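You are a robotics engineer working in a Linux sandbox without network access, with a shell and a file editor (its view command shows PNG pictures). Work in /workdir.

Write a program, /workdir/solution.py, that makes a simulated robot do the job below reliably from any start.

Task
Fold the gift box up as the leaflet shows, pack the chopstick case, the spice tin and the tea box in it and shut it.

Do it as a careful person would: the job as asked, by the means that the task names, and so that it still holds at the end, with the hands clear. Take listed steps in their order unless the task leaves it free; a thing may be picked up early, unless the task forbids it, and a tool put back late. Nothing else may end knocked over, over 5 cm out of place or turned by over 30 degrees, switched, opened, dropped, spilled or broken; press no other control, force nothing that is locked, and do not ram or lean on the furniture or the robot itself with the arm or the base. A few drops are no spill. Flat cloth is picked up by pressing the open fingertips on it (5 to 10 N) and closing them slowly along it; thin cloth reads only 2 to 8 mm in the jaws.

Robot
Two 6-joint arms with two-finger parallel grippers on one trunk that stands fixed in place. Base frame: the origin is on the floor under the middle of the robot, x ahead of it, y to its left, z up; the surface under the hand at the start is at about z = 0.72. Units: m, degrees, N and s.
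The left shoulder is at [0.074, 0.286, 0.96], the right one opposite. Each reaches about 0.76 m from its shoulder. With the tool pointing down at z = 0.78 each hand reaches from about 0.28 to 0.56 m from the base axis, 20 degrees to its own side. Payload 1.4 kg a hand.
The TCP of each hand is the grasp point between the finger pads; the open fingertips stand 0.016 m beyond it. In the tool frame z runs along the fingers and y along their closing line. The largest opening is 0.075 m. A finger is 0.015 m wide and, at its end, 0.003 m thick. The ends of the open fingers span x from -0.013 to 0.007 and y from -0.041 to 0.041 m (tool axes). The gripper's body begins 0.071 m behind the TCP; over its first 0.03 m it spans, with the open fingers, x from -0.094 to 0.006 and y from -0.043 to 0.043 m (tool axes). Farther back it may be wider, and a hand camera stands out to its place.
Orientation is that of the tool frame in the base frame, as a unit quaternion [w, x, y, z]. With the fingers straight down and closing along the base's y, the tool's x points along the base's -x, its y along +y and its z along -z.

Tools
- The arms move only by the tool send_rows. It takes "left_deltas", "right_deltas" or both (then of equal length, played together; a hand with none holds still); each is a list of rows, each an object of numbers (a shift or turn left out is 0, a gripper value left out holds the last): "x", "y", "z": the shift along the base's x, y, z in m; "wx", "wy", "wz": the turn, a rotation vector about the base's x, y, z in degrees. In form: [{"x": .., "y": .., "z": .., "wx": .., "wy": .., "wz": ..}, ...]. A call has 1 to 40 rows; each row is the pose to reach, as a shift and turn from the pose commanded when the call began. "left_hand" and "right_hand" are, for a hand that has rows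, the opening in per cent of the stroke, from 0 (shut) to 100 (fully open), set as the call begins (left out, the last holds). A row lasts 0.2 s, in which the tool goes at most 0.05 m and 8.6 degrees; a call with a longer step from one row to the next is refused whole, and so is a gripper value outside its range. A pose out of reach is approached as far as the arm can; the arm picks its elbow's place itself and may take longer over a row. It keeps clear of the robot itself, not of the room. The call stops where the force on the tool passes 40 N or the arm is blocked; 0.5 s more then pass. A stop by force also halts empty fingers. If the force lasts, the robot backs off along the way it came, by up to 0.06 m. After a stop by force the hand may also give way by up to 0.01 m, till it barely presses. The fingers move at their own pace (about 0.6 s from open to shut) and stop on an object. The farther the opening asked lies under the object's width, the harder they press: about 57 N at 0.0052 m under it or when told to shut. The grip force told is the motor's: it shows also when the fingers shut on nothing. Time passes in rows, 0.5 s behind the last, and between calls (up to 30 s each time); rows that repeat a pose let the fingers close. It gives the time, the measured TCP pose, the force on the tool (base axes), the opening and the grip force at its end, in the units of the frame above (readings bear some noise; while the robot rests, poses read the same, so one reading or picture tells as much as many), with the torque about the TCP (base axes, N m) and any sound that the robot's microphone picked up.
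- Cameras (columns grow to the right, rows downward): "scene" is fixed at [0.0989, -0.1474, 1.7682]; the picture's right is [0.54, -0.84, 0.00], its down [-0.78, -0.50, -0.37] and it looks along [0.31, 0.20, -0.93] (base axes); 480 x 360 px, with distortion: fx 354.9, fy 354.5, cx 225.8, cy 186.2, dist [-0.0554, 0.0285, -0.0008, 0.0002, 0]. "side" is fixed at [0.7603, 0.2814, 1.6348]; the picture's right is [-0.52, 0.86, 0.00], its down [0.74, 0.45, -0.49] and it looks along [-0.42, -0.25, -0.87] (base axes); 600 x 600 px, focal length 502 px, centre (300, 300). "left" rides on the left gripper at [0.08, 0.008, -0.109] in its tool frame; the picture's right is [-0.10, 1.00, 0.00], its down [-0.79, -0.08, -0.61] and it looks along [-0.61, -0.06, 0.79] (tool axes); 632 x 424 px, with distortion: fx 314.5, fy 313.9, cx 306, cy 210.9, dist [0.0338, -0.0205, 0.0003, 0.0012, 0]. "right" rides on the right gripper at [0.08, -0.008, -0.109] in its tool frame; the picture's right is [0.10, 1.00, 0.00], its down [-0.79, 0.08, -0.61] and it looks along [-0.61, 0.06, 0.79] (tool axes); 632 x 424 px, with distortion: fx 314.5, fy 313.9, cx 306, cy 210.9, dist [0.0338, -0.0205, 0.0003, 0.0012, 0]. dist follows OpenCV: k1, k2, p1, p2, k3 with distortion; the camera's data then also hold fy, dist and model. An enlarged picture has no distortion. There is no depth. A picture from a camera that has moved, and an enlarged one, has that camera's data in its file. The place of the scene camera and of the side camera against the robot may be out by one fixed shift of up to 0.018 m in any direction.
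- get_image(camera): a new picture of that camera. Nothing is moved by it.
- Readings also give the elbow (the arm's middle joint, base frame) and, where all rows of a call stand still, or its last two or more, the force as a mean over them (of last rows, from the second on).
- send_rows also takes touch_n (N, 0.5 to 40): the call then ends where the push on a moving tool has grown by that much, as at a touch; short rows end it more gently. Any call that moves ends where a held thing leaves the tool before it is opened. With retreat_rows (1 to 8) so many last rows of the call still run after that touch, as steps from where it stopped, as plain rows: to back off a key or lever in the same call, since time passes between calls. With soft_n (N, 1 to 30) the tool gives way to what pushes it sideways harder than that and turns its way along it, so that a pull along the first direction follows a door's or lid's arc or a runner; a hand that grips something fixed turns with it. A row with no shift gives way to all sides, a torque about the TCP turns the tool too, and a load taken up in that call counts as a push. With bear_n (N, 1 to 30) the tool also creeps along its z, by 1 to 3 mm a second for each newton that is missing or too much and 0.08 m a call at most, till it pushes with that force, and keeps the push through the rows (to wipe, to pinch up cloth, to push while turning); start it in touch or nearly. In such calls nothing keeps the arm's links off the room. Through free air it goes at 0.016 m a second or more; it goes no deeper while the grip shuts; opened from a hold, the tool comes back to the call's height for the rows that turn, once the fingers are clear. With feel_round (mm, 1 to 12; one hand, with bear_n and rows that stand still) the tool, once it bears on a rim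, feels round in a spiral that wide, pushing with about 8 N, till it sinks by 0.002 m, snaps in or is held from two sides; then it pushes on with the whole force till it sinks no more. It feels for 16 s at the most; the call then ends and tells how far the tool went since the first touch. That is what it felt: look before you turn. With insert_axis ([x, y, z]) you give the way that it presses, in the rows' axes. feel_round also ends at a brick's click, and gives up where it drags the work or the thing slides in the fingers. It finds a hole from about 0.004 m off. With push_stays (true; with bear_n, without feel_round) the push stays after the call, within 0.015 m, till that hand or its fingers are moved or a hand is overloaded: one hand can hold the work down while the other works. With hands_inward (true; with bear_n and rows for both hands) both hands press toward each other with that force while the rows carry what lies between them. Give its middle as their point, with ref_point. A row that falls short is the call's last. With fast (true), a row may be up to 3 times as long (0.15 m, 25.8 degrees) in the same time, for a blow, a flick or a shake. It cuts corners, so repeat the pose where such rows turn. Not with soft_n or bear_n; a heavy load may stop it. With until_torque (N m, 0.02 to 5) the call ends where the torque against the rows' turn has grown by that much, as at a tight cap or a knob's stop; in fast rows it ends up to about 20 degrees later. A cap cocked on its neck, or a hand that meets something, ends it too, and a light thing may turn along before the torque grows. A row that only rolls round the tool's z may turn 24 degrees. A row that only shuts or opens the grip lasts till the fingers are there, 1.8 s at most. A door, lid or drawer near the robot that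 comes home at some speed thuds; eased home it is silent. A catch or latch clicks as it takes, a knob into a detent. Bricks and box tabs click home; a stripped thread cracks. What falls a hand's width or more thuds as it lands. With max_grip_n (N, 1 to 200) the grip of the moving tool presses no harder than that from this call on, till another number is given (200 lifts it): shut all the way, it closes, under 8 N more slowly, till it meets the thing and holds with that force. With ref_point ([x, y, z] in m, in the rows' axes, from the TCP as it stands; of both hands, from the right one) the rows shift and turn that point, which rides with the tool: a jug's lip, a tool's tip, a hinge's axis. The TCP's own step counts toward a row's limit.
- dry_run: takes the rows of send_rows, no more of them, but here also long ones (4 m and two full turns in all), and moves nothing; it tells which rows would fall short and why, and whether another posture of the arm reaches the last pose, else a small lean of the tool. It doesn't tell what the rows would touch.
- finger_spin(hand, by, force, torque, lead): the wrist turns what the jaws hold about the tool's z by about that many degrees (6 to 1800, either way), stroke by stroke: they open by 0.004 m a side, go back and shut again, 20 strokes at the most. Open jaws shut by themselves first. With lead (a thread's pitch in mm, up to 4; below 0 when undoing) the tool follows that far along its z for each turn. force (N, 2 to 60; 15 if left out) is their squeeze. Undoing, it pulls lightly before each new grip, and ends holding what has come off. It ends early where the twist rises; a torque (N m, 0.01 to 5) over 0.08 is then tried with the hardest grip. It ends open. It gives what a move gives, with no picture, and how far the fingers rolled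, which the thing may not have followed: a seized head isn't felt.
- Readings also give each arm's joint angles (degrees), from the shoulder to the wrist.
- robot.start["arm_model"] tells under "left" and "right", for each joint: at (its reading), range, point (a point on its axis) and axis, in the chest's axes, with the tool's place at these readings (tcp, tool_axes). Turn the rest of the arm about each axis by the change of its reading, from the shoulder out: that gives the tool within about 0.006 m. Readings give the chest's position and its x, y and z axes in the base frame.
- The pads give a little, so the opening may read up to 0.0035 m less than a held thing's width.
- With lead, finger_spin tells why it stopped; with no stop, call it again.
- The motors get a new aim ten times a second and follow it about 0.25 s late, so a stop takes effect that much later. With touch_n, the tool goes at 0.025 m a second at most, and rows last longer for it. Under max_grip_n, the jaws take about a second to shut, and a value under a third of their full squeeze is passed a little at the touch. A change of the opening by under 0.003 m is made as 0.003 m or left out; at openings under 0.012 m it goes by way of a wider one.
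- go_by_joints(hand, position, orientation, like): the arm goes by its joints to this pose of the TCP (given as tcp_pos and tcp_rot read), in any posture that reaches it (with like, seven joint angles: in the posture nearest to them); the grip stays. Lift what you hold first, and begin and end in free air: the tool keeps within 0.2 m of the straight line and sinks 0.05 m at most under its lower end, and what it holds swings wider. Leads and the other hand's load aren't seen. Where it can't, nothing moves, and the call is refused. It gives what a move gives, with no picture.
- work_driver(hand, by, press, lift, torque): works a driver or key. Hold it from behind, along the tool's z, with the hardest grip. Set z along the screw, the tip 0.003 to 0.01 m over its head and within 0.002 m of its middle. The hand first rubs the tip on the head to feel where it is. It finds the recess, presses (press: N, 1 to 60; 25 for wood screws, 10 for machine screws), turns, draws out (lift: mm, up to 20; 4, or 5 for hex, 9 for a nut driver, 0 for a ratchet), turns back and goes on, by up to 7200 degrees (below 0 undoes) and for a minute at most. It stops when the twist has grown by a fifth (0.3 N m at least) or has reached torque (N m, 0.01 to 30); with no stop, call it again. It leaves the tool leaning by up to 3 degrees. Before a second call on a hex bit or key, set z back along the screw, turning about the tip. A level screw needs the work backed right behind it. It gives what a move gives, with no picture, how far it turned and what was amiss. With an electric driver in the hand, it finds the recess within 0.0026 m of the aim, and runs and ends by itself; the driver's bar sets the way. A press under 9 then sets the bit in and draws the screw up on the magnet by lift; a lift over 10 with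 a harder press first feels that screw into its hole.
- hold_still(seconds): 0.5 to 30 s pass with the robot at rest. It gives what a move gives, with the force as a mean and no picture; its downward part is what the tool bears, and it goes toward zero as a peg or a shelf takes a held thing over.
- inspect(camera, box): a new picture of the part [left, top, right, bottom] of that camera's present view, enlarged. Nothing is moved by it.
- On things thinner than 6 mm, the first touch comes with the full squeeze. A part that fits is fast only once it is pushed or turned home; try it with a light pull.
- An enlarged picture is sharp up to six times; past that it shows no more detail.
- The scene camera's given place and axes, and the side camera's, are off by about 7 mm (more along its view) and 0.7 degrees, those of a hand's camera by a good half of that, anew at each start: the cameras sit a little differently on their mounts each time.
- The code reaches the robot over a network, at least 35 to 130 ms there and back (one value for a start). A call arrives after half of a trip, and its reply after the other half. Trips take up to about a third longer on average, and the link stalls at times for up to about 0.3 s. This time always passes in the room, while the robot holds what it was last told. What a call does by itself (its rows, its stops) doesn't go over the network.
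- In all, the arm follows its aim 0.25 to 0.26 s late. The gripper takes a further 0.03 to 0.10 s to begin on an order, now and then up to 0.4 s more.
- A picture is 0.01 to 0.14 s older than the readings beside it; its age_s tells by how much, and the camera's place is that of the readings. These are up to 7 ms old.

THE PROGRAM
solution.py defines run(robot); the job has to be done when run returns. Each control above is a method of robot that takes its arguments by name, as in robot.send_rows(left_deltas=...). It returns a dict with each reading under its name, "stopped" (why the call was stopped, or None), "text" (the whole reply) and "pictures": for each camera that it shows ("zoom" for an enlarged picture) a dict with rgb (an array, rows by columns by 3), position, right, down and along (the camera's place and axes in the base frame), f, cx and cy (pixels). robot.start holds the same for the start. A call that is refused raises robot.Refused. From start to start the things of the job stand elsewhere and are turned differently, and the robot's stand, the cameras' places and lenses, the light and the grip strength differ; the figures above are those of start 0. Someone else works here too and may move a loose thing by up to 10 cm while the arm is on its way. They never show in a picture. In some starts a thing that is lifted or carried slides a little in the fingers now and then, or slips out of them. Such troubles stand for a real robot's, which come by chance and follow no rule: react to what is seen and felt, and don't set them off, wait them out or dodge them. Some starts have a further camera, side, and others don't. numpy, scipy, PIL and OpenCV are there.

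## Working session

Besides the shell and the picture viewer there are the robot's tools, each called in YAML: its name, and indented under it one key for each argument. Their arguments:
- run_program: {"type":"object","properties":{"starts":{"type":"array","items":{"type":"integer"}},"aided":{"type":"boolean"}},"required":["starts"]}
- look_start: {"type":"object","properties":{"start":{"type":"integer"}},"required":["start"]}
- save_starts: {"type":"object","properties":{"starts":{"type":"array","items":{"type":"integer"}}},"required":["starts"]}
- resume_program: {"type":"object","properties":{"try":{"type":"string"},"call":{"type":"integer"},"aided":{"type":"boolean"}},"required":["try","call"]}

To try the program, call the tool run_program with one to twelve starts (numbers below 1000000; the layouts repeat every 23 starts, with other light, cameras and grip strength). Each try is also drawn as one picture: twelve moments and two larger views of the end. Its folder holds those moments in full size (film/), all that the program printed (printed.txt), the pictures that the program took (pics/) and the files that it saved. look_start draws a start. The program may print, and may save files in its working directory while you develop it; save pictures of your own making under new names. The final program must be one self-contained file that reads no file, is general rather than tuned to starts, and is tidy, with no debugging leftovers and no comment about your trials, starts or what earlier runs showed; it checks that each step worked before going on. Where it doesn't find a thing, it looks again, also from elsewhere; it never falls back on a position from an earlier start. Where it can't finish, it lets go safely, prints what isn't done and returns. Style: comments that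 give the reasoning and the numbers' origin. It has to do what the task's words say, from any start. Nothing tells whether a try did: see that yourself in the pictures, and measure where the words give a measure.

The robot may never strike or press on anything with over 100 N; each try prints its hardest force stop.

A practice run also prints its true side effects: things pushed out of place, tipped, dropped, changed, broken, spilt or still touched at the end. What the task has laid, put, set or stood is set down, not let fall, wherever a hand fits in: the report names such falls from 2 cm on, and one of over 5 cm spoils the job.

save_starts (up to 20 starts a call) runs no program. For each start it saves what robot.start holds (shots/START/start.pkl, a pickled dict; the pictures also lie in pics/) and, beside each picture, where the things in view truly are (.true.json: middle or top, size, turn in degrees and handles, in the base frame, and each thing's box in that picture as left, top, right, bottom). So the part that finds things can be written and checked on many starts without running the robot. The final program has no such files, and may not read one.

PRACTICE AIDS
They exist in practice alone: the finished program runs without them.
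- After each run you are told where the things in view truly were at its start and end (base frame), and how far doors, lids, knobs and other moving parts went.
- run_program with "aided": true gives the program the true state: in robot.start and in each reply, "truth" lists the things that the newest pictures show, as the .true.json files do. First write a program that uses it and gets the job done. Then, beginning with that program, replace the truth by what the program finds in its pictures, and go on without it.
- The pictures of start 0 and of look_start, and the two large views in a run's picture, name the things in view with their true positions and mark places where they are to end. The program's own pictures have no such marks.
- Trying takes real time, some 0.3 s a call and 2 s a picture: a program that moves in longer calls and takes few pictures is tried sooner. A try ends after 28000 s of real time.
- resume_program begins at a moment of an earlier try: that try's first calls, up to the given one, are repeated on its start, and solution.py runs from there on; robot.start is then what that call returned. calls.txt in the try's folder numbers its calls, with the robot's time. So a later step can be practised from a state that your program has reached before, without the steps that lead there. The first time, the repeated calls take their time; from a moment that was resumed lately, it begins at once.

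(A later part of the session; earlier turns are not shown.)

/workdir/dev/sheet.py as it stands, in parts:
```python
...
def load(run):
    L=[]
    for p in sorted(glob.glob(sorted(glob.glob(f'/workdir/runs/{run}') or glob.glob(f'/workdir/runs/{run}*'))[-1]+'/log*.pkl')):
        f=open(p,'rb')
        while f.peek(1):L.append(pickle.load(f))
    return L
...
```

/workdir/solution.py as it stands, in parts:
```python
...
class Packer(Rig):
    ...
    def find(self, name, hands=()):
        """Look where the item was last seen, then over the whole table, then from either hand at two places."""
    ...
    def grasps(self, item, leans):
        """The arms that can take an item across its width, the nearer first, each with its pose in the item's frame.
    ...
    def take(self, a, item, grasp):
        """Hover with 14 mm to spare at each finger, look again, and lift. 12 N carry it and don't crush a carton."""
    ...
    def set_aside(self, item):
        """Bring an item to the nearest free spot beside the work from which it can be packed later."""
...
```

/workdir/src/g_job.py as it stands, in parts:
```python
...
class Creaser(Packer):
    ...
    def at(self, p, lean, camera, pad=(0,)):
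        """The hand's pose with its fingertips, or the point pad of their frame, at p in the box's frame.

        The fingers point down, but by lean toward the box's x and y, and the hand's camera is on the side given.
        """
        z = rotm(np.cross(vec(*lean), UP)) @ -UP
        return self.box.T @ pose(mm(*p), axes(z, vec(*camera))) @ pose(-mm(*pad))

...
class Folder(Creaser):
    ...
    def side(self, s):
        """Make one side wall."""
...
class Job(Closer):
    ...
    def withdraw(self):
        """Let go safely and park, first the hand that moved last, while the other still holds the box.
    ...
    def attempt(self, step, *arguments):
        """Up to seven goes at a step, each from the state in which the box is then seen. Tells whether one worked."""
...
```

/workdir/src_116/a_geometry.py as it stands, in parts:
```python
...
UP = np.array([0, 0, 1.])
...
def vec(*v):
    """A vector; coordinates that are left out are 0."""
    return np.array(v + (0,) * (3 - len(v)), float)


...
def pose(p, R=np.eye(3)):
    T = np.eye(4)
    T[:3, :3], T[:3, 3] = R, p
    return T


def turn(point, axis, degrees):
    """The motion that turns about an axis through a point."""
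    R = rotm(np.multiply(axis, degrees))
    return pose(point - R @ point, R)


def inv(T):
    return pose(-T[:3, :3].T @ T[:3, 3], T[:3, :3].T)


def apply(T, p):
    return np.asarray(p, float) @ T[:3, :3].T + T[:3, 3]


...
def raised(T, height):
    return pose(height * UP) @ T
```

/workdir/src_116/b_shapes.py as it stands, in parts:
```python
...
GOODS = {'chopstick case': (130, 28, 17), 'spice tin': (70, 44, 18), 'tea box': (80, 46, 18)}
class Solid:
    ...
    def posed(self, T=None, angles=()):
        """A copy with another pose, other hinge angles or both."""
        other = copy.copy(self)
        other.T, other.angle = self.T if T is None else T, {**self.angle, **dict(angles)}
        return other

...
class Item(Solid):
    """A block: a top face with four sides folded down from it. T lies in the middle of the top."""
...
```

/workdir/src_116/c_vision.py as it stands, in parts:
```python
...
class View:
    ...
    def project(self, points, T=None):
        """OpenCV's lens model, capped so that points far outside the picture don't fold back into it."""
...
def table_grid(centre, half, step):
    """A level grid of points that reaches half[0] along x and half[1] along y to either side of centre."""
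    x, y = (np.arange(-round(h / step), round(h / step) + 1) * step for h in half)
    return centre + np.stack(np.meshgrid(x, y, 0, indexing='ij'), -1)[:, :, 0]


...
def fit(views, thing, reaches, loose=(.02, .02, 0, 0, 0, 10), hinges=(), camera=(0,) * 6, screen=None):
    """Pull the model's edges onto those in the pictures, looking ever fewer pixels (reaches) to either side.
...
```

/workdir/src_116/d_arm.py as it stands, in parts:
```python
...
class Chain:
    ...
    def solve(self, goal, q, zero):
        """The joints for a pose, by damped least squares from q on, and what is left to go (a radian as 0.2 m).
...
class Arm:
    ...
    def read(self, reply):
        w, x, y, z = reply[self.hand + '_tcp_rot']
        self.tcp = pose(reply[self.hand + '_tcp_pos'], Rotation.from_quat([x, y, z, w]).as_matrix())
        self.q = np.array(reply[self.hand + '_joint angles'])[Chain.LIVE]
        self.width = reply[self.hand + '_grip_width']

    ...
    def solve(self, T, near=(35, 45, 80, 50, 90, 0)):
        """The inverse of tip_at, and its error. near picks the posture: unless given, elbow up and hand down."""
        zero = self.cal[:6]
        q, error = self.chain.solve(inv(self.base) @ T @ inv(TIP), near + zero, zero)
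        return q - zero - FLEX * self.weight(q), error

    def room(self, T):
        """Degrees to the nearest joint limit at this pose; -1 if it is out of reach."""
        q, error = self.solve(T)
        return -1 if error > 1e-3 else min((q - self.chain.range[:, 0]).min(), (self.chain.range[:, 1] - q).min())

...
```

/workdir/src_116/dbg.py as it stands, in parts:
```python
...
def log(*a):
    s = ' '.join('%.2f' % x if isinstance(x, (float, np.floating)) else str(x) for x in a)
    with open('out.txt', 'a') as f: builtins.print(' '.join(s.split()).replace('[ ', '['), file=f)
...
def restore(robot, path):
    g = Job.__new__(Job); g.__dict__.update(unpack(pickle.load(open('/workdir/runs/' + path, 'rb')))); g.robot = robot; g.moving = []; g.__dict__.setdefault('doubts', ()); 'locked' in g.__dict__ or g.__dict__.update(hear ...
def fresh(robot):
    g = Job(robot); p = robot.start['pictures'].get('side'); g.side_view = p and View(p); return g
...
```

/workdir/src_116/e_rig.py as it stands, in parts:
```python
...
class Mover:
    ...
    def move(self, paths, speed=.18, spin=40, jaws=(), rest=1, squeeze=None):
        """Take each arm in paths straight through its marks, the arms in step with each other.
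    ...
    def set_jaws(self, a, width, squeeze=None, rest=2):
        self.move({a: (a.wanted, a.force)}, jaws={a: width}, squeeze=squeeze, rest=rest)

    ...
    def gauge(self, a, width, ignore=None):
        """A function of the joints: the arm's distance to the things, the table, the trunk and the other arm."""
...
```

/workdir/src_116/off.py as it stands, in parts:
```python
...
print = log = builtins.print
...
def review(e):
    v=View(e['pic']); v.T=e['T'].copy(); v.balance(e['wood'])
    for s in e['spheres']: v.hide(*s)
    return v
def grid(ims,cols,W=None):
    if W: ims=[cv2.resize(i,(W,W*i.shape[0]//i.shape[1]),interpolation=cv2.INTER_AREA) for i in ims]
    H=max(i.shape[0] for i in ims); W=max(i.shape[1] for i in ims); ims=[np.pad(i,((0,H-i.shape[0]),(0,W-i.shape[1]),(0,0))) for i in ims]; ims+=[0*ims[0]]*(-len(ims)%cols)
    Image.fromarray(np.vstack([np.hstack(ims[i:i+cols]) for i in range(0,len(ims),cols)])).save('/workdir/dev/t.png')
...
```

resume_program:
  try: "119_start1030"
  call: 130
  aided: true

```text
start 1030: the program ran to its end; ended at 299 s after 32 calls; force stops 0; side effects: gb sticks on the floor; gb sticks was dropped, not set down; picture: runs/120_start1030/film.png
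truly, at the start (base frame, m): gift box middle [0.56, -0.128, 0.721], turned 73.0 degrees; chopstick case middle [0.484, 0.2, 0.728], turned -4.0 degrees; gift box inside top [0.556, -0.127, 0.722], turned 73.0 degrees; spice tin middle [0.41, -0.491, 0.729], turned 117.0 degrees; tea box middle [0.38, -0.299, 0.729], turned -9.0 degrees; gift box tuck flap middle [0.315, -0.054, 0.721], turned to -0.0 degrees (shut 90.0, open 0.0); gift box lid middle [0.394, -0.078, 0.721], turned to -0.0 degrees (shut 90.0, open 0.0); gift box right lid wing middle [0.424, 0.024, 0.721], turned to 0.0 degrees (shut 90.0, open 0.0); gift box left lid wing middle [0.362, -0.178, 0.721], turned to 0.0 degrees (shut 90.0, open 0.0); gift box left back ear middle [0.445, -0.211, 0.721], turned to 0.0 degrees (shut 90.0, open 0.0); gift box back wall middle [0.476, -0.102, 0.721], turned to -0.0 degrees (shut 90.0, open 0.0); gift box right back ear middle [0.511, 0.005, 0.721], turned to 0.0 degrees (shut 90.0, open 0.0); gift box left inner wall middle [0.505, -0.308, 0.721], turned to 0.0 degrees (shut 90.0, open 0.0); gift box left wall top middle [0.515, -0.276, 0.721], turned to 0.0 degrees (shut 90.0, open 0.0); gift box left outer wall middle [0.524, -0.244, 0.721], turned to -0.0 degrees (shut 90.0, open 0.0); gift box right outer wall middle [0.595, -0.011, 0.721], turned to -0.0 degrees (shut 90.0, open 0.0)
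truly, at the end (base frame, m): gift box middle [0.56, -0.128, 0.721], turned 73.0 degrees; chopstick case middle [0.306, 0.557, 0.008], turned -29.0 degrees; gift box inside top [0.556, -0.127, 0.722], turned 73.0 degrees; spice tin middle [0.41, -0.491, 0.729], turned 117.0 degrees; tea box middle [0.498, -0.443, 0.729], turned 0.0 degrees; gift box left inner wall middle [0.505, -0.308, 0.721], turned to -0.0 degrees (shut 90.0, open 0.0); gift box left lid wing middle [0.362, -0.178, 0.721], turned to 0.0 degrees (shut 90.0, open 0.0); gift box left wall top middle [0.515, -0.276, 0.721], turned to -0.0 degrees (shut 90.0, open 0.0); gift box left back ear middle [0.445, -0.211, 0.721], turned to 0.0 degrees (shut 90.0, open 0.0); gift box left outer wall middle [0.524, -0.244, 0.721], turned to -0.0 degrees (shut 90.0, open 0.0)
truly, parts that move: gift box tuck flap turns from 90 (shut) to 0 (open) degrees: -0 at the start, -0 to -0 on the way, -0 at the end; gift box lid turns from 90 (shut) to 0 (open) degrees: -0 at the start, -0 to -0 on the way, 0 at the end; gift box right lid wing turns from 90 (shut) to 0 (open) degrees: 0 at the start, 0 to 0 on the way, 0 at the end; gift box left lid wing turns from 90 (shut) to 0 (open) degrees: 0 at the start, 0 to 0 on the way, 0 at the end; gift box left back ear turns from 90 (shut) to 0 (open) degrees: 0 at the start, 0 to 0 on the way, 0 at the end; gift box back wall turns from 90 (shut) to 0 (open) degrees: -0 at the start, -0 to -0 on the way, -0 at the end; gift box right back ear turns from 90 (shut) to 0 (open) degrees: 0 at the start, 0 to 0 on the way, 0 at the end; gift box left inner wall turns from 90 (shut) to 0 (open) degrees: 0 at the start, 0 to 0 on the way, -0 at the end
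```

```bash
cd /workdir && d=$(ls -d runs/12*|tail -1); echo $d; cut -c1-170 $d/out.txt; python3 dev/sheet.py ${d#runs/} 4 380 lay_flat slide take put; ls $d/pics | grep left.png
```

```text
runs/120_start1030
#55 spot chopstick case -0.83 0 0.00 [375. 69. 69.]
#57 spot chopstick case 0.53 0 0.00 [-129. 6. -3.]
#60 spot chopstick case 0.79 38 0.44 [499. -193. 12.]
#61 spot spice tin 0.77 51 0.80 [2. 2. -1.]
#62 spot tea box 0.77 48 0.66 [-1. -0. -1.]
!63 heard: thud
#65 spot chopstick case -0.53 0 0.00 [347. -424. -22.]
#68 spot chopstick case 0.40 0 0.00 [200. 210. -61.]
#71 spot chopstick case 0.00 0 0.00 [797. -484. 29.]
#74 spot chopstick case 0.57 37 0.43 [103. 85. -78.]
clear: the chopstick case has been moved
#75 locate 388 0.97 err [0. 0. -0.]
#76 spot chopstick case 0.23 0 0.00 [67. 122. -60.]
#78 spot chopstick case 0.40 0 0.00 [201. 210. -61.]
#81 spot chopstick case 0.00 0 0.00 [707. -562. -17.]
#84 spot chopstick case 0.89 47 0.55 [181. 182. -83.]
#85 spot spice tin 0.77 49 0.77 [2. 2. -0.]
#86 spot tea box 0.77 48 0.67 [-1. -0. -1.]
165_left.png
172_left.png
177_left.png
188_left.pngTraceback (most recent call last):
  File "/workdir/dev/sheet.py", line 19, in <module>
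    ims=[];L=[l for l in L if ok(l)];H=int(W*max(l['pic']['rgb'].shape[0]/l['pic']['rgb'].shape[1] for l in L))
                                             ~~~^^^^^^^^^^^^^^^^^^^^^^^^^^^^^^^^^^^^^^^^^^^^^^^^^^^^^^^^^^^^^^
ValueError: max() iterable argument is empty
```

View /workdir/runs/120_start1030/film.png

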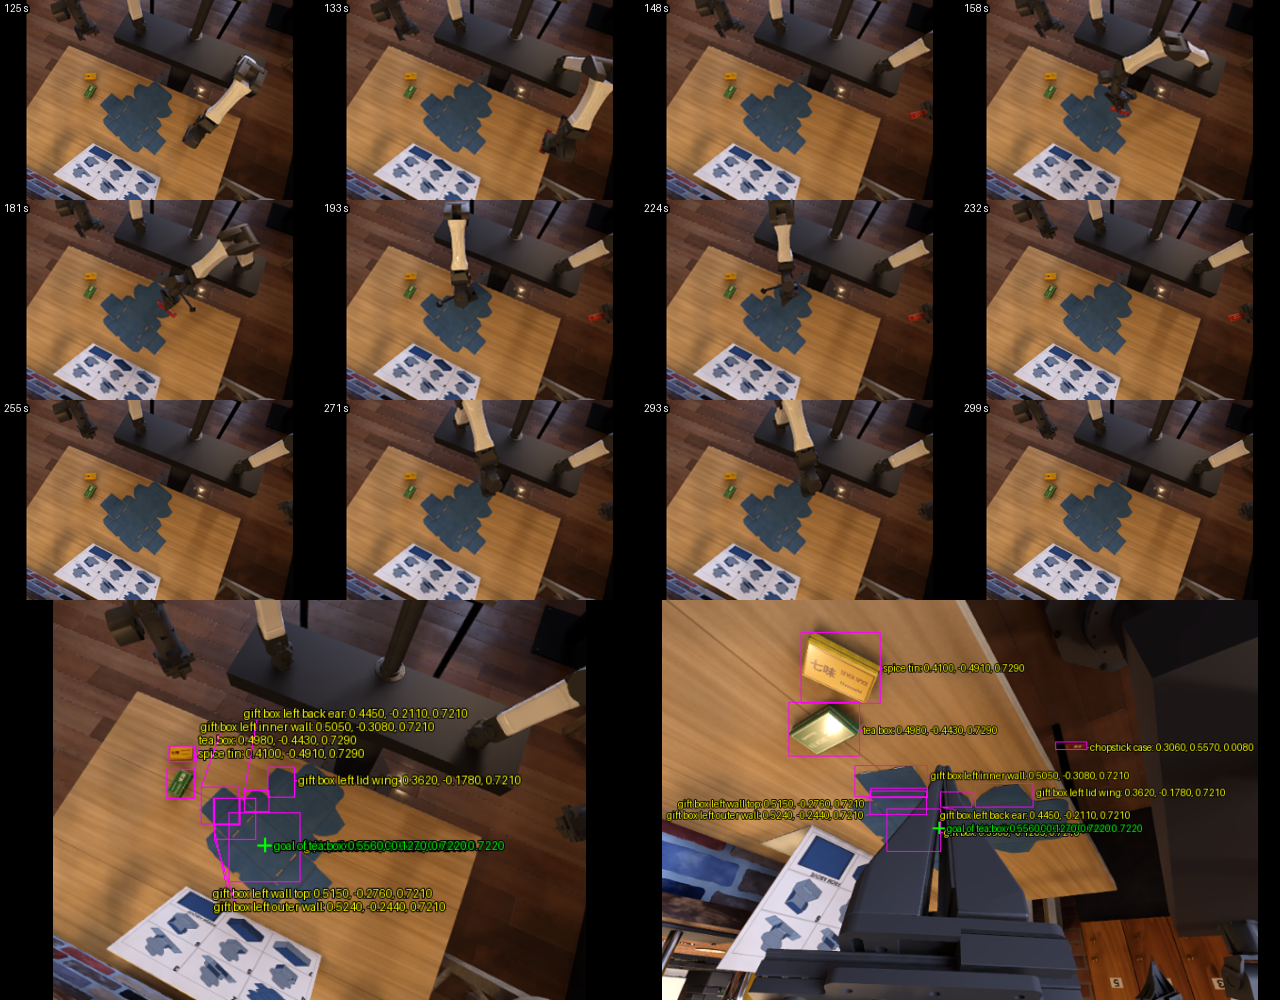

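```bash
cd /workdir && for r in 116 119 120; do sed -n '74,78p;130,131p' runs/${r}_start1030/calls.txt | tr '\n' ';'; echo; done; cat > /tmp/q.py <<'E'
exec(open('/workdir/src/off.py').read())
for r in '119_start1030','120_start1030':
    for e in load(r):
        if e['n'] in (55,56): print(r,e['n'],[t[:3,3]*1e3 for t in e['tips']],e['truth'].get('chopstick case',{}).get('centre'))
E
python3 /tmp/q.py
```

```text
74 124.1 s send_rows;75 125.4 s send_rows;76 129.0 s send_rows;77 130.1 s send_rows;78 132.1 s send_rows;130 199.5 s inspect;131 199.7 s inspect;
74 124.1 s send_rows;75 125.4 s send_rows;76 129.0 s send_rows;77 130.1 s send_rows;78 132.4 s send_rows;130 232.6 s inspect;131 233.0 s inspect;
74 124.1 s send_rows;75 125.4 s send_rows;76 128.4 s send_rows;77 129.5 s send_rows;78 131.6 s send_rows;130 231.5 s inspect;131 231.7 s inspect;
119_start1030 55 [array([250.1, 500.2, 931.6]), array([ 249.6, -502.2,  933. ])] [0.491, 0.253, 0.734]
119_start1030 56 [array([250.1, 500.2, 931.6]), array([ 249.6, -502.2,  933. ])] [0.491, 0.253, 0.734]
120_start1030 55 [array([250.1, 500.2, 931.6]), array([ 249.6, -502.2,  933. ])] [0.252, 0.546, 0.914]
120_start1030 56 [array([250.1, 500.2, 931.6]), array([ 249.6, -502.2,  933. ])] [0.252, 0.546, 0.914]
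```

```bash
cd /workdir; cat > src/x2.py <<'E'
@guarded
def run(robot):
    import types
    assert robot.start['left_grip_width'] < .02, 'no slip'
    g = fresh(types.SimpleNamespace(start=pickle.load(open('/workdir/shots/1030/start.pkl', 'rb')))); g.robot = robot
    for a in g.both:
        a.read(robot.start); a.sent, a.goal = a.tcp, a.q
    g.withdraw()
    assert g.attempt(g.survey)
    assert g.attempt(g.clear)
E
src/b x2.py
```

```text
(no output)
```

resume_program:
  try: "116_start1030"
  call: 76
  aided: true

```text
start 1030: the program ran to its end; ended at 128 s after 0 calls; force stops 0; side effects: gb sticks is still touched; picture: runs/121_start1030/film.png
truly, at the start (base frame, m): gift box middle [0.56, -0.128, 0.721], turned 73.0 degrees; chopstick case middle [0.484, 0.2, 0.728], turned -4.0 degrees; gift box inside top [0.556, -0.127, 0.722], turned 73.0 degrees; spice tin middle [0.41, -0.491, 0.729], turned 117.0 degrees; tea box middle [0.38, -0.299, 0.729], turned -9.0 degrees; gift box tuck flap middle [0.315, -0.054, 0.721], turned to -0.0 degrees (shut 90.0, open 0.0); gift box lid middle [0.394, -0.078, 0.721], turned to -0.0 degrees (shut 90.0, open 0.0); gift box right lid wing middle [0.424, 0.024, 0.721], turned to 0.0 degrees (shut 90.0, open 0.0); gift box left lid wing middle [0.362, -0.178, 0.721], turned to 0.0 degrees (shut 90.0, open 0.0); gift box left back ear middle [0.445, -0.211, 0.721], turned to 0.0 degrees (shut 90.0, open 0.0); gift box back wall middle [0.476, -0.102, 0.721], turned to -0.0 degrees (shut 90.0, open 0.0); gift box right back ear middle [0.511, 0.005, 0.721], turned to 0.0 degrees (shut 90.0, open 0.0); gift box left inner wall middle [0.505, -0.308, 0.721], turned to 0.0 degrees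 (shut 90.0, open 0.0); gift box left wall top middle [0.515, -0.276, 0.721], turned to 0.0 degrees (shut 90.0, open 0.0); gift box left outer wall middle [0.524, -0.244, 0.721], turned to -0.0 degrees (shut 90.0, open 0.0); gift box right outer wall middle [0.595, -0.011, 0.721], turned to -0.0 degrees (shut 90.0, open 0.0)
truly, at the end (base frame, m): gift box middle [0.56, -0.128, 0.721], turned 73.0 degrees; chopstick case middle [0.464, 0.377, 0.754], turned 0.0 degrees; gift box inside top [0.556, -0.127, 0.722], turned 73.0 degrees; spice tin middle [0.41, -0.491, 0.729], turned 117.0 degrees; tea box middle [0.498, -0.443, 0.729], turned 0.0 degrees; gift box right lid wing middle [0.424, 0.024, 0.721], turned to 0.0 degrees (shut 90.0, open 0.0); gift box right inner wall middle [0.614, 0.052, 0.721], turned to 0.0 degrees (shut 90.0, open 0.0); gift box right back ear middle [0.511, 0.005, 0.721], turned to 0.0 degrees (shut 90.0, open 0.0); gift box left inner wall middle [0.505, -0.308, 0.721], turned to 0.0 degrees (shut 90.0, open 0.0); gift box right wall top middle [0.605, 0.021, 0.721], turned to 0.0 degrees (shut 90.0, open 0.0); gift box left wall top middle [0.515, -0.276, 0.721], turned to 0.0 degrees (shut 90.0, open 0.0); gift box left lid wing middle [0.362, -0.178, 0.721], turned to 0.0 degrees (shut 90.0, open 0.0); gift box left back ear middle [0.445, -0.211, 0.721], turned to 0.0 degrees (shut 90.0, open 0.0); gift box right outer wall middle [0.595, -0.011, 0.721], turned to -0.0 degrees (shut 90.0, open 0.0); gift box left outer wall middle [0.524, -0.244, 0.721], turned to -0.0 degrees (shut 90.0, open 0.0)
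truly, parts that move: gift box tuck flap turns from 90 (shut) to 0 (open) degrees: -0 at the start, -0 to -0 on the way, -0 at the end; gift box lid turns from 90 (shut) to 0 (open) degrees: -0 at the start, -0 to -0 on the way, -0 at the end; gift box right lid wing turns from 90 (shut) to 0 (open) degrees: 0 at the start, 0 to 0 on the way, 0 at the end; gift box left lid wing turns from 90 (shut) to 0 (open) degrees: 0 at the start, 0 to 0 on the way, 0 at the end; gift box left back ear turns from 90 (shut) to 0 (open) degrees: 0 at the start, 0 to 0 on the way, 0 at the end; gift box back wall turns from 90 (shut) to 0 (open) degrees: -0 at the start, -0 to -0 on the way, -0 at the end; gift box right back ear turns from 90 (shut) to 0 (open) degrees: 0 at the start, 0 to 0 on the way, 0 at the end; gift box left inner wall turns from 90 (shut) to 0 (open) degrees: 0 at the start, 0 to 0 on the way, 0 at the end
```

```bash
cd /workdir && d=$(ls -d runs/12*|tail -1); echo $d; grep -v "^sight\|^cal\|spice\|tea" $d/out.txt | cut -c1-170; python3 dev/sheet.py ${d#runs/} 4 380 lay_flat slide
```

```text
runs/121_start1030
[('run', 1998)] AssertionError('no slip')Traceback (most recent call last):
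  File "/workdir/dev/sheet.py", line 19, in <module>
    ims=[];L=[l for l in L if ok(l)];H=int(W*max(l['pic']['rgb'].shape[0]/l['pic']['rgb'].shape[1] for l in L))
                                             ~~~^^^^^^^^^^^^^^^^^^^^^^^^^^^^^^^^^^^^^^^^^^^^^^^^^^^^^^^^^^^^^^
ValueError: max() iterable argument is empty
```

```bash
cd /workdir && cat > src/x2.py <<'E'
@guarded
def run(robot):
    g = restore(robot, '109_start108/cp_cal.pkl'); n = 'chopstick case'
    g.set_aside(g.find(n))
    for way in 1, -1:
        it = g.find(n); a, grasp = next(g.grasps(it, (0, 15)))
        g.take(a, it, grasp); I = a.source @ inv(grasp)
        T = raised(I @ turn(vec(0, way * it.width / 2, -it.height), vec(-way), 68) @ grasp, .012)
        c = g.gauge(a, .036)(a.solve(T)[0]); a.load = None; c = g.gauge(a, .036)(a.solve(T)[0]); log('room', a.room(T), c * 1e3)
        T = raised(T, max(0, -c[1]))
        g.move({a: [raised(T, .02), T]}, .05, 25); g.set_jaws(a, .033, rest=3); g.move({a: T @ pose(-.03 * UP)}, .02); g.withdraw()
        it = g.find(n); log('z', g.seen[n]['centre']); a, grasp = next(g.grasps(it, (0, 15)))
        try: g.take(a, it, grasp)
        except Failed as e: log(e)
        g.withdraw(); g.find(n); log('z', g.seen[n]['centre'])
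E
src/b x2.py
```

```text
(no output)
```

resume_program:
  try: "109_start108"
  call: 45
  aided: true

```text
start 108: the program ran to its end; ended at 210 s after 96 calls; force stops 0; side effects: none; picture: runs/122_start108/film.png
truly, at the start (base frame, m): gift box middle [0.444, -0.075, 0.721], turned 44.0 degrees; chopstick case middle [0.449, 0.325, 0.728], turned -9.0 degrees; gift box inside top [0.441, -0.072, 0.722], turned 44.0 degrees; spice tin middle [0.435, -0.403, 0.729], turned -22.0 degrees; tea box middle [0.526, -0.336, 0.729], turned -86.0 degrees; gift box lid middle [0.325, 0.05, 0.721], turned to -0.0 degrees (shut 90.0, open 0.0); gift box tuck flap middle [0.268, 0.11, 0.721], turned to -0.0 degrees (shut 90.0, open 0.0); gift box right lid wing middle [0.401, 0.124, 0.721], turned to 0.0 degrees (shut 90.0, open 0.0); gift box back wall middle [0.384, -0.012, 0.721], turned to -0.0 degrees (shut 90.0, open 0.0); gift box left lid wing middle [0.248, -0.022, 0.721], turned to 0.0 degrees (shut 90.0, open 0.0); gift box right back ear middle [0.467, 0.065, 0.721], turned to 0.0 degrees (shut 90.0, open 0.0); gift box left back ear middle [0.303, -0.091, 0.721], turned to 0.0 degrees (shut 90.0, open 0.0); gift box right outer wall middle [0.533, 0.009, 0.721], turned to -0.0 degrees (shut 90.0, open 0.0); gift box left inner wall middle [0.308, -0.205, 0.721], turned to 0.0 degrees (shut 90.0, open 0.0); gift box left wall top middle [0.332, -0.182, 0.721], turned to 0.0 degrees (shut 90.0, open 0.0); gift box left outer wall middle [0.356, -0.159, 0.721], turned to -0.0 degrees (shut 90.0, open 0.0)
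truly, at the end (base frame, m): gift box middle [0.444, -0.075, 0.721], turned 44.0 degrees; chopstick case middle [0.46, 0.37, 0.728], turned -4.0 degrees; gift box inside top [0.441, -0.072, 0.722], turned 44.0 degrees; spice tin middle [0.435, -0.403, 0.729], turned -22.0 degrees; tea box middle [0.526, -0.336, 0.729], turned -86.0 degrees; gift box left inner wall middle [0.308, -0.205, 0.721], turned to 0.0 degrees (shut 90.0, open 0.0); gift box left wall top middle [0.332, -0.182, 0.721], turned to 0.0 degrees (shut 90.0, open 0.0); gift box left front ear middle [0.421, -0.215, 0.721], turned to -0.0 degrees (shut 90.0, open 0.0); gift box left outer wall middle [0.356, -0.159, 0.721], turned to -0.0 degrees (shut 90.0, open 0.0)
truly, parts that move: gift box lid turns from 90 (shut) to 0 (open) degrees: -0 at the start, -0 to -0 on the way, -0 at the end; gift box tuck flap turns from 90 (shut) to 0 (open) degrees: -0 at the start, -0 to -0 on the way, -0 at the end; gift box right lid wing turns from 90 (shut) to 0 (open) degrees: 0 at the start, 0 to 0 on the way, 0 at the end; gift box back wall turns from 90 (shut) to 0 (open) degrees: -0 at the start, -0 to -0 on the way, -0 at the end; gift box left lid wing turns from 90 (shut) to 0 (open) degrees: 0 at the start, 0 to 0 on the way, 0 at the end; gift box right back ear turns from 90 (shut) to 0 (open) degrees: 0 at the start, 0 to 0 on the way, 0 at the end; gift box left back ear turns from 90 (shut) to 0 (open) degrees: 0 at the start, 0 to 0 on the way, 0 at the end; gift box right outer wall turns from 90 (shut) to 0 (open) degrees: -0 at the start, -0 to -0 on the way, -0 at the end
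```

```bash
cd /workdir && d=$(ls -d runs/12*|tail -1); echo $d; grep -v "^sight\|^cal\|spice\|tea" $d/out.txt | cut -c1-170
```

```text
runs/122_start108
#46 spot chopstick case 0.77 88 0.99 [-2. -3. 0.]
#49 spot chopstick case 0.72 80 0.70 [-2. 0. 0.]
width 27.30
#55 taken L [281 286 33] e[2 -2 3] w27
slide 38 0.81 [-2.1 -0.2 -2.4] [0. 3.3 0.1]
#57 over L [314 318 30] e[0 2 -1] w27
#60 put L [314 317 7] e[2 0 0] w36
#63 spot chopstick case 0.74 86 1.00 [-3. -2. 0.]
#66 spot chopstick case 0.81 76 0.60 [-3. 1. 1.]
width 27.30
#72 taken L [317 316 32] e[2 -2 1] w27
room 16.87 [31. 6.9 52.9 504.9]
#80 spot chopstick case 0.72 90 1.00 [-3. -2. 0.]
z [0.458, 0.371, 0.728]
#83 spot chopstick case 0.83 77 0.59 [-2. 2. 0.]
width 27.60
#89 taken L [318 315 31] e[0 -1 0] w28
slide 36 0.73 [0.1 0.8 -2. ] [-0. -2.7 0.5]
#92 over L [318 316 31] e[0 0 0] w28
#95 put L [317 316 7] e[0 1 -1] w36
#101 spot chopstick case 0.77 90 1.00 [-3. -2. 0.]
z [0.457, 0.371, 0.728]
#102 spot chopstick case 0.76 87 0.97 [-3. -2. 0.]
#105 spot chopstick case 0.88 78 0.59 [-3. 1. 0.]
width 27.60
#111 taken L [319 315 31] e[3 -1 0] w28
room 21.86 [32.3 9.1 58.3 502.6]
#120 spot chopstick case 0.73 90 1.00 [-3. -2. 1.]
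z [0.461, 0.369, 0.728]
#123 spot chopstick case 0.86 73 0.56 [-3. 1. 1.]
width 27.60
#129 taken L [320 311 31] e[2 -1 0] w28
slide 47 0.92 [3.3 0.4 -2.8] [0. 0.2 0.5]
#132 over L [316 314 29] e[-2 3 -2] w28
#135 put L [314 315 6] e[-2 0 -2] w36
#141 spot chopstick case 0.77 89 0.99 [-3. -2. 0.]
z [0.46, 0.37, 0.728]
```

```bash
cd /workdir && cat > /tmp/q.py <<'E'
exec(open('/workdir/src/off.py').read())
E={e['n']:e for e in load('119_start1030')}
g=restore(None,'119_start1030/cp_cal.pkl'); n='chopstick case'
e=E[60]; v=review(e); t=e['truth'].get(n) or E[55]['truth'][n]
it=Item(n); I=E[59]['items'][n].copy(); 
GOODS[n]=(130,17,28); side=fit([v],Item(n).posed(raised(I,.011)),(12,8,4,3)); GOODS[n]=(130,28,17); print(side.points,side.share)
it=it.posed(raised(side.T,-.011)); a,gr=next(g.grasps(it,(15,)))
for dy in -.002,0,.002:
    strip=table_grid((it.width-it.height)*UP,(.03,.0055),.0005); px=v.project(apply(it.T@pose(vec(0,dy)),strip))
    pale=v.at(v.rgb[...,1],px).mean(0); print(dy,'seam at',strip[0,pale.argmax(),1]*1e3,pale.round())
for way in 1,-1: print(way,a.room(raised(it.T@turn(it.height*vec(0,way/2,-1),vec(-way),48)@gr,.004)))
print('moved by',apply(inv(it.T),E[79]['items'][n][:3,3])*1e3)
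im=e['pic']['rgb'].copy()
for u in px[::20,::22].reshape(-1,2): cv2.circle(im,tuple(u.round().astype(int).tolist()),1,(0,255,0),-1)
e=E[90]; v=review(e); im2=e['pic']['rgb'].copy(); px=v.project(apply(e['tips'][0]@inv(gr),strip))
for u in px[::20,::22].reshape(-1,2): cv2.circle(im2,tuple(u.round().astype(int).tolist()),1,(0,255,0),-1)
grid([im,im2],2,500)
E
python3 /tmp/q.py
```

```text
71 1.0
-0.002 seam at 4.500000000000001 [ 48.  60.  76.  85.  88.  90.  91.  92.  93.  94.  94.  95.  96.  96.  97.  97.  97.  99. 111. 137. 146. 124. 104.]
0 seam at 2.5 [ 88.  90.  91.  92.  93.  94.  94.  95.  96.  96.  97.  97.  97.  99. 111. 137. 146. 124. 104.  99.  98.  98.  98.]
0.002 seam at 0.5 [ 93.  94.  94.  95.  96.  96.  97.  97.  97.  99. 111. 137. 146. 124. 104.  99.  98.  98.  98.  94.  77.  50.  36.]
1 40.94997985862755
-1 35.008082681065424
moved by [-1.2  3.5  0. ]Traceback (most recent call last):
  File "/tmp/q.py", line 15, in <module>
    e=E[90]; v=review(e); im2=e['pic']['rgb'].copy(); px=v.project(apply(e['tips'][0]@inv(gr),strip))
      ~^^^^
KeyError: 90
```

View /workdir/dev/t.png

```text
The path /workdir/dev/t.png does not exist. Please provide a valid path.
```

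```bash
cd /workdir; src/mk && src/f 2>&1 | tail -3; src/mk; cat src/s
```

```text
CHECKPOINT shut 461 t=0 04:16:19 cpu 93 /tmp/f4
#!/bin/bash
# s [run]: one line per start: checkpoints, failures, stops
cd /workdir/runs; n=${1:-$(ls | tail -1 | cut -c1-3)}; for d in $(ls -d ${n}_start* | sort -V); do echo -n "${d#*start}: "; grep -E "^CHECK|^[a-z_]+: |^\[\(|^!" $d/out.txt | grep -Ev "heard: click|held thing left" | sed -E 's/CHECKPOINT (\w+) ([0-9]+).*/\1=\2/; s/^([^=]*)$/<\1>/' | cut -c1-150 | tr '\n' ' '; echo; done
```

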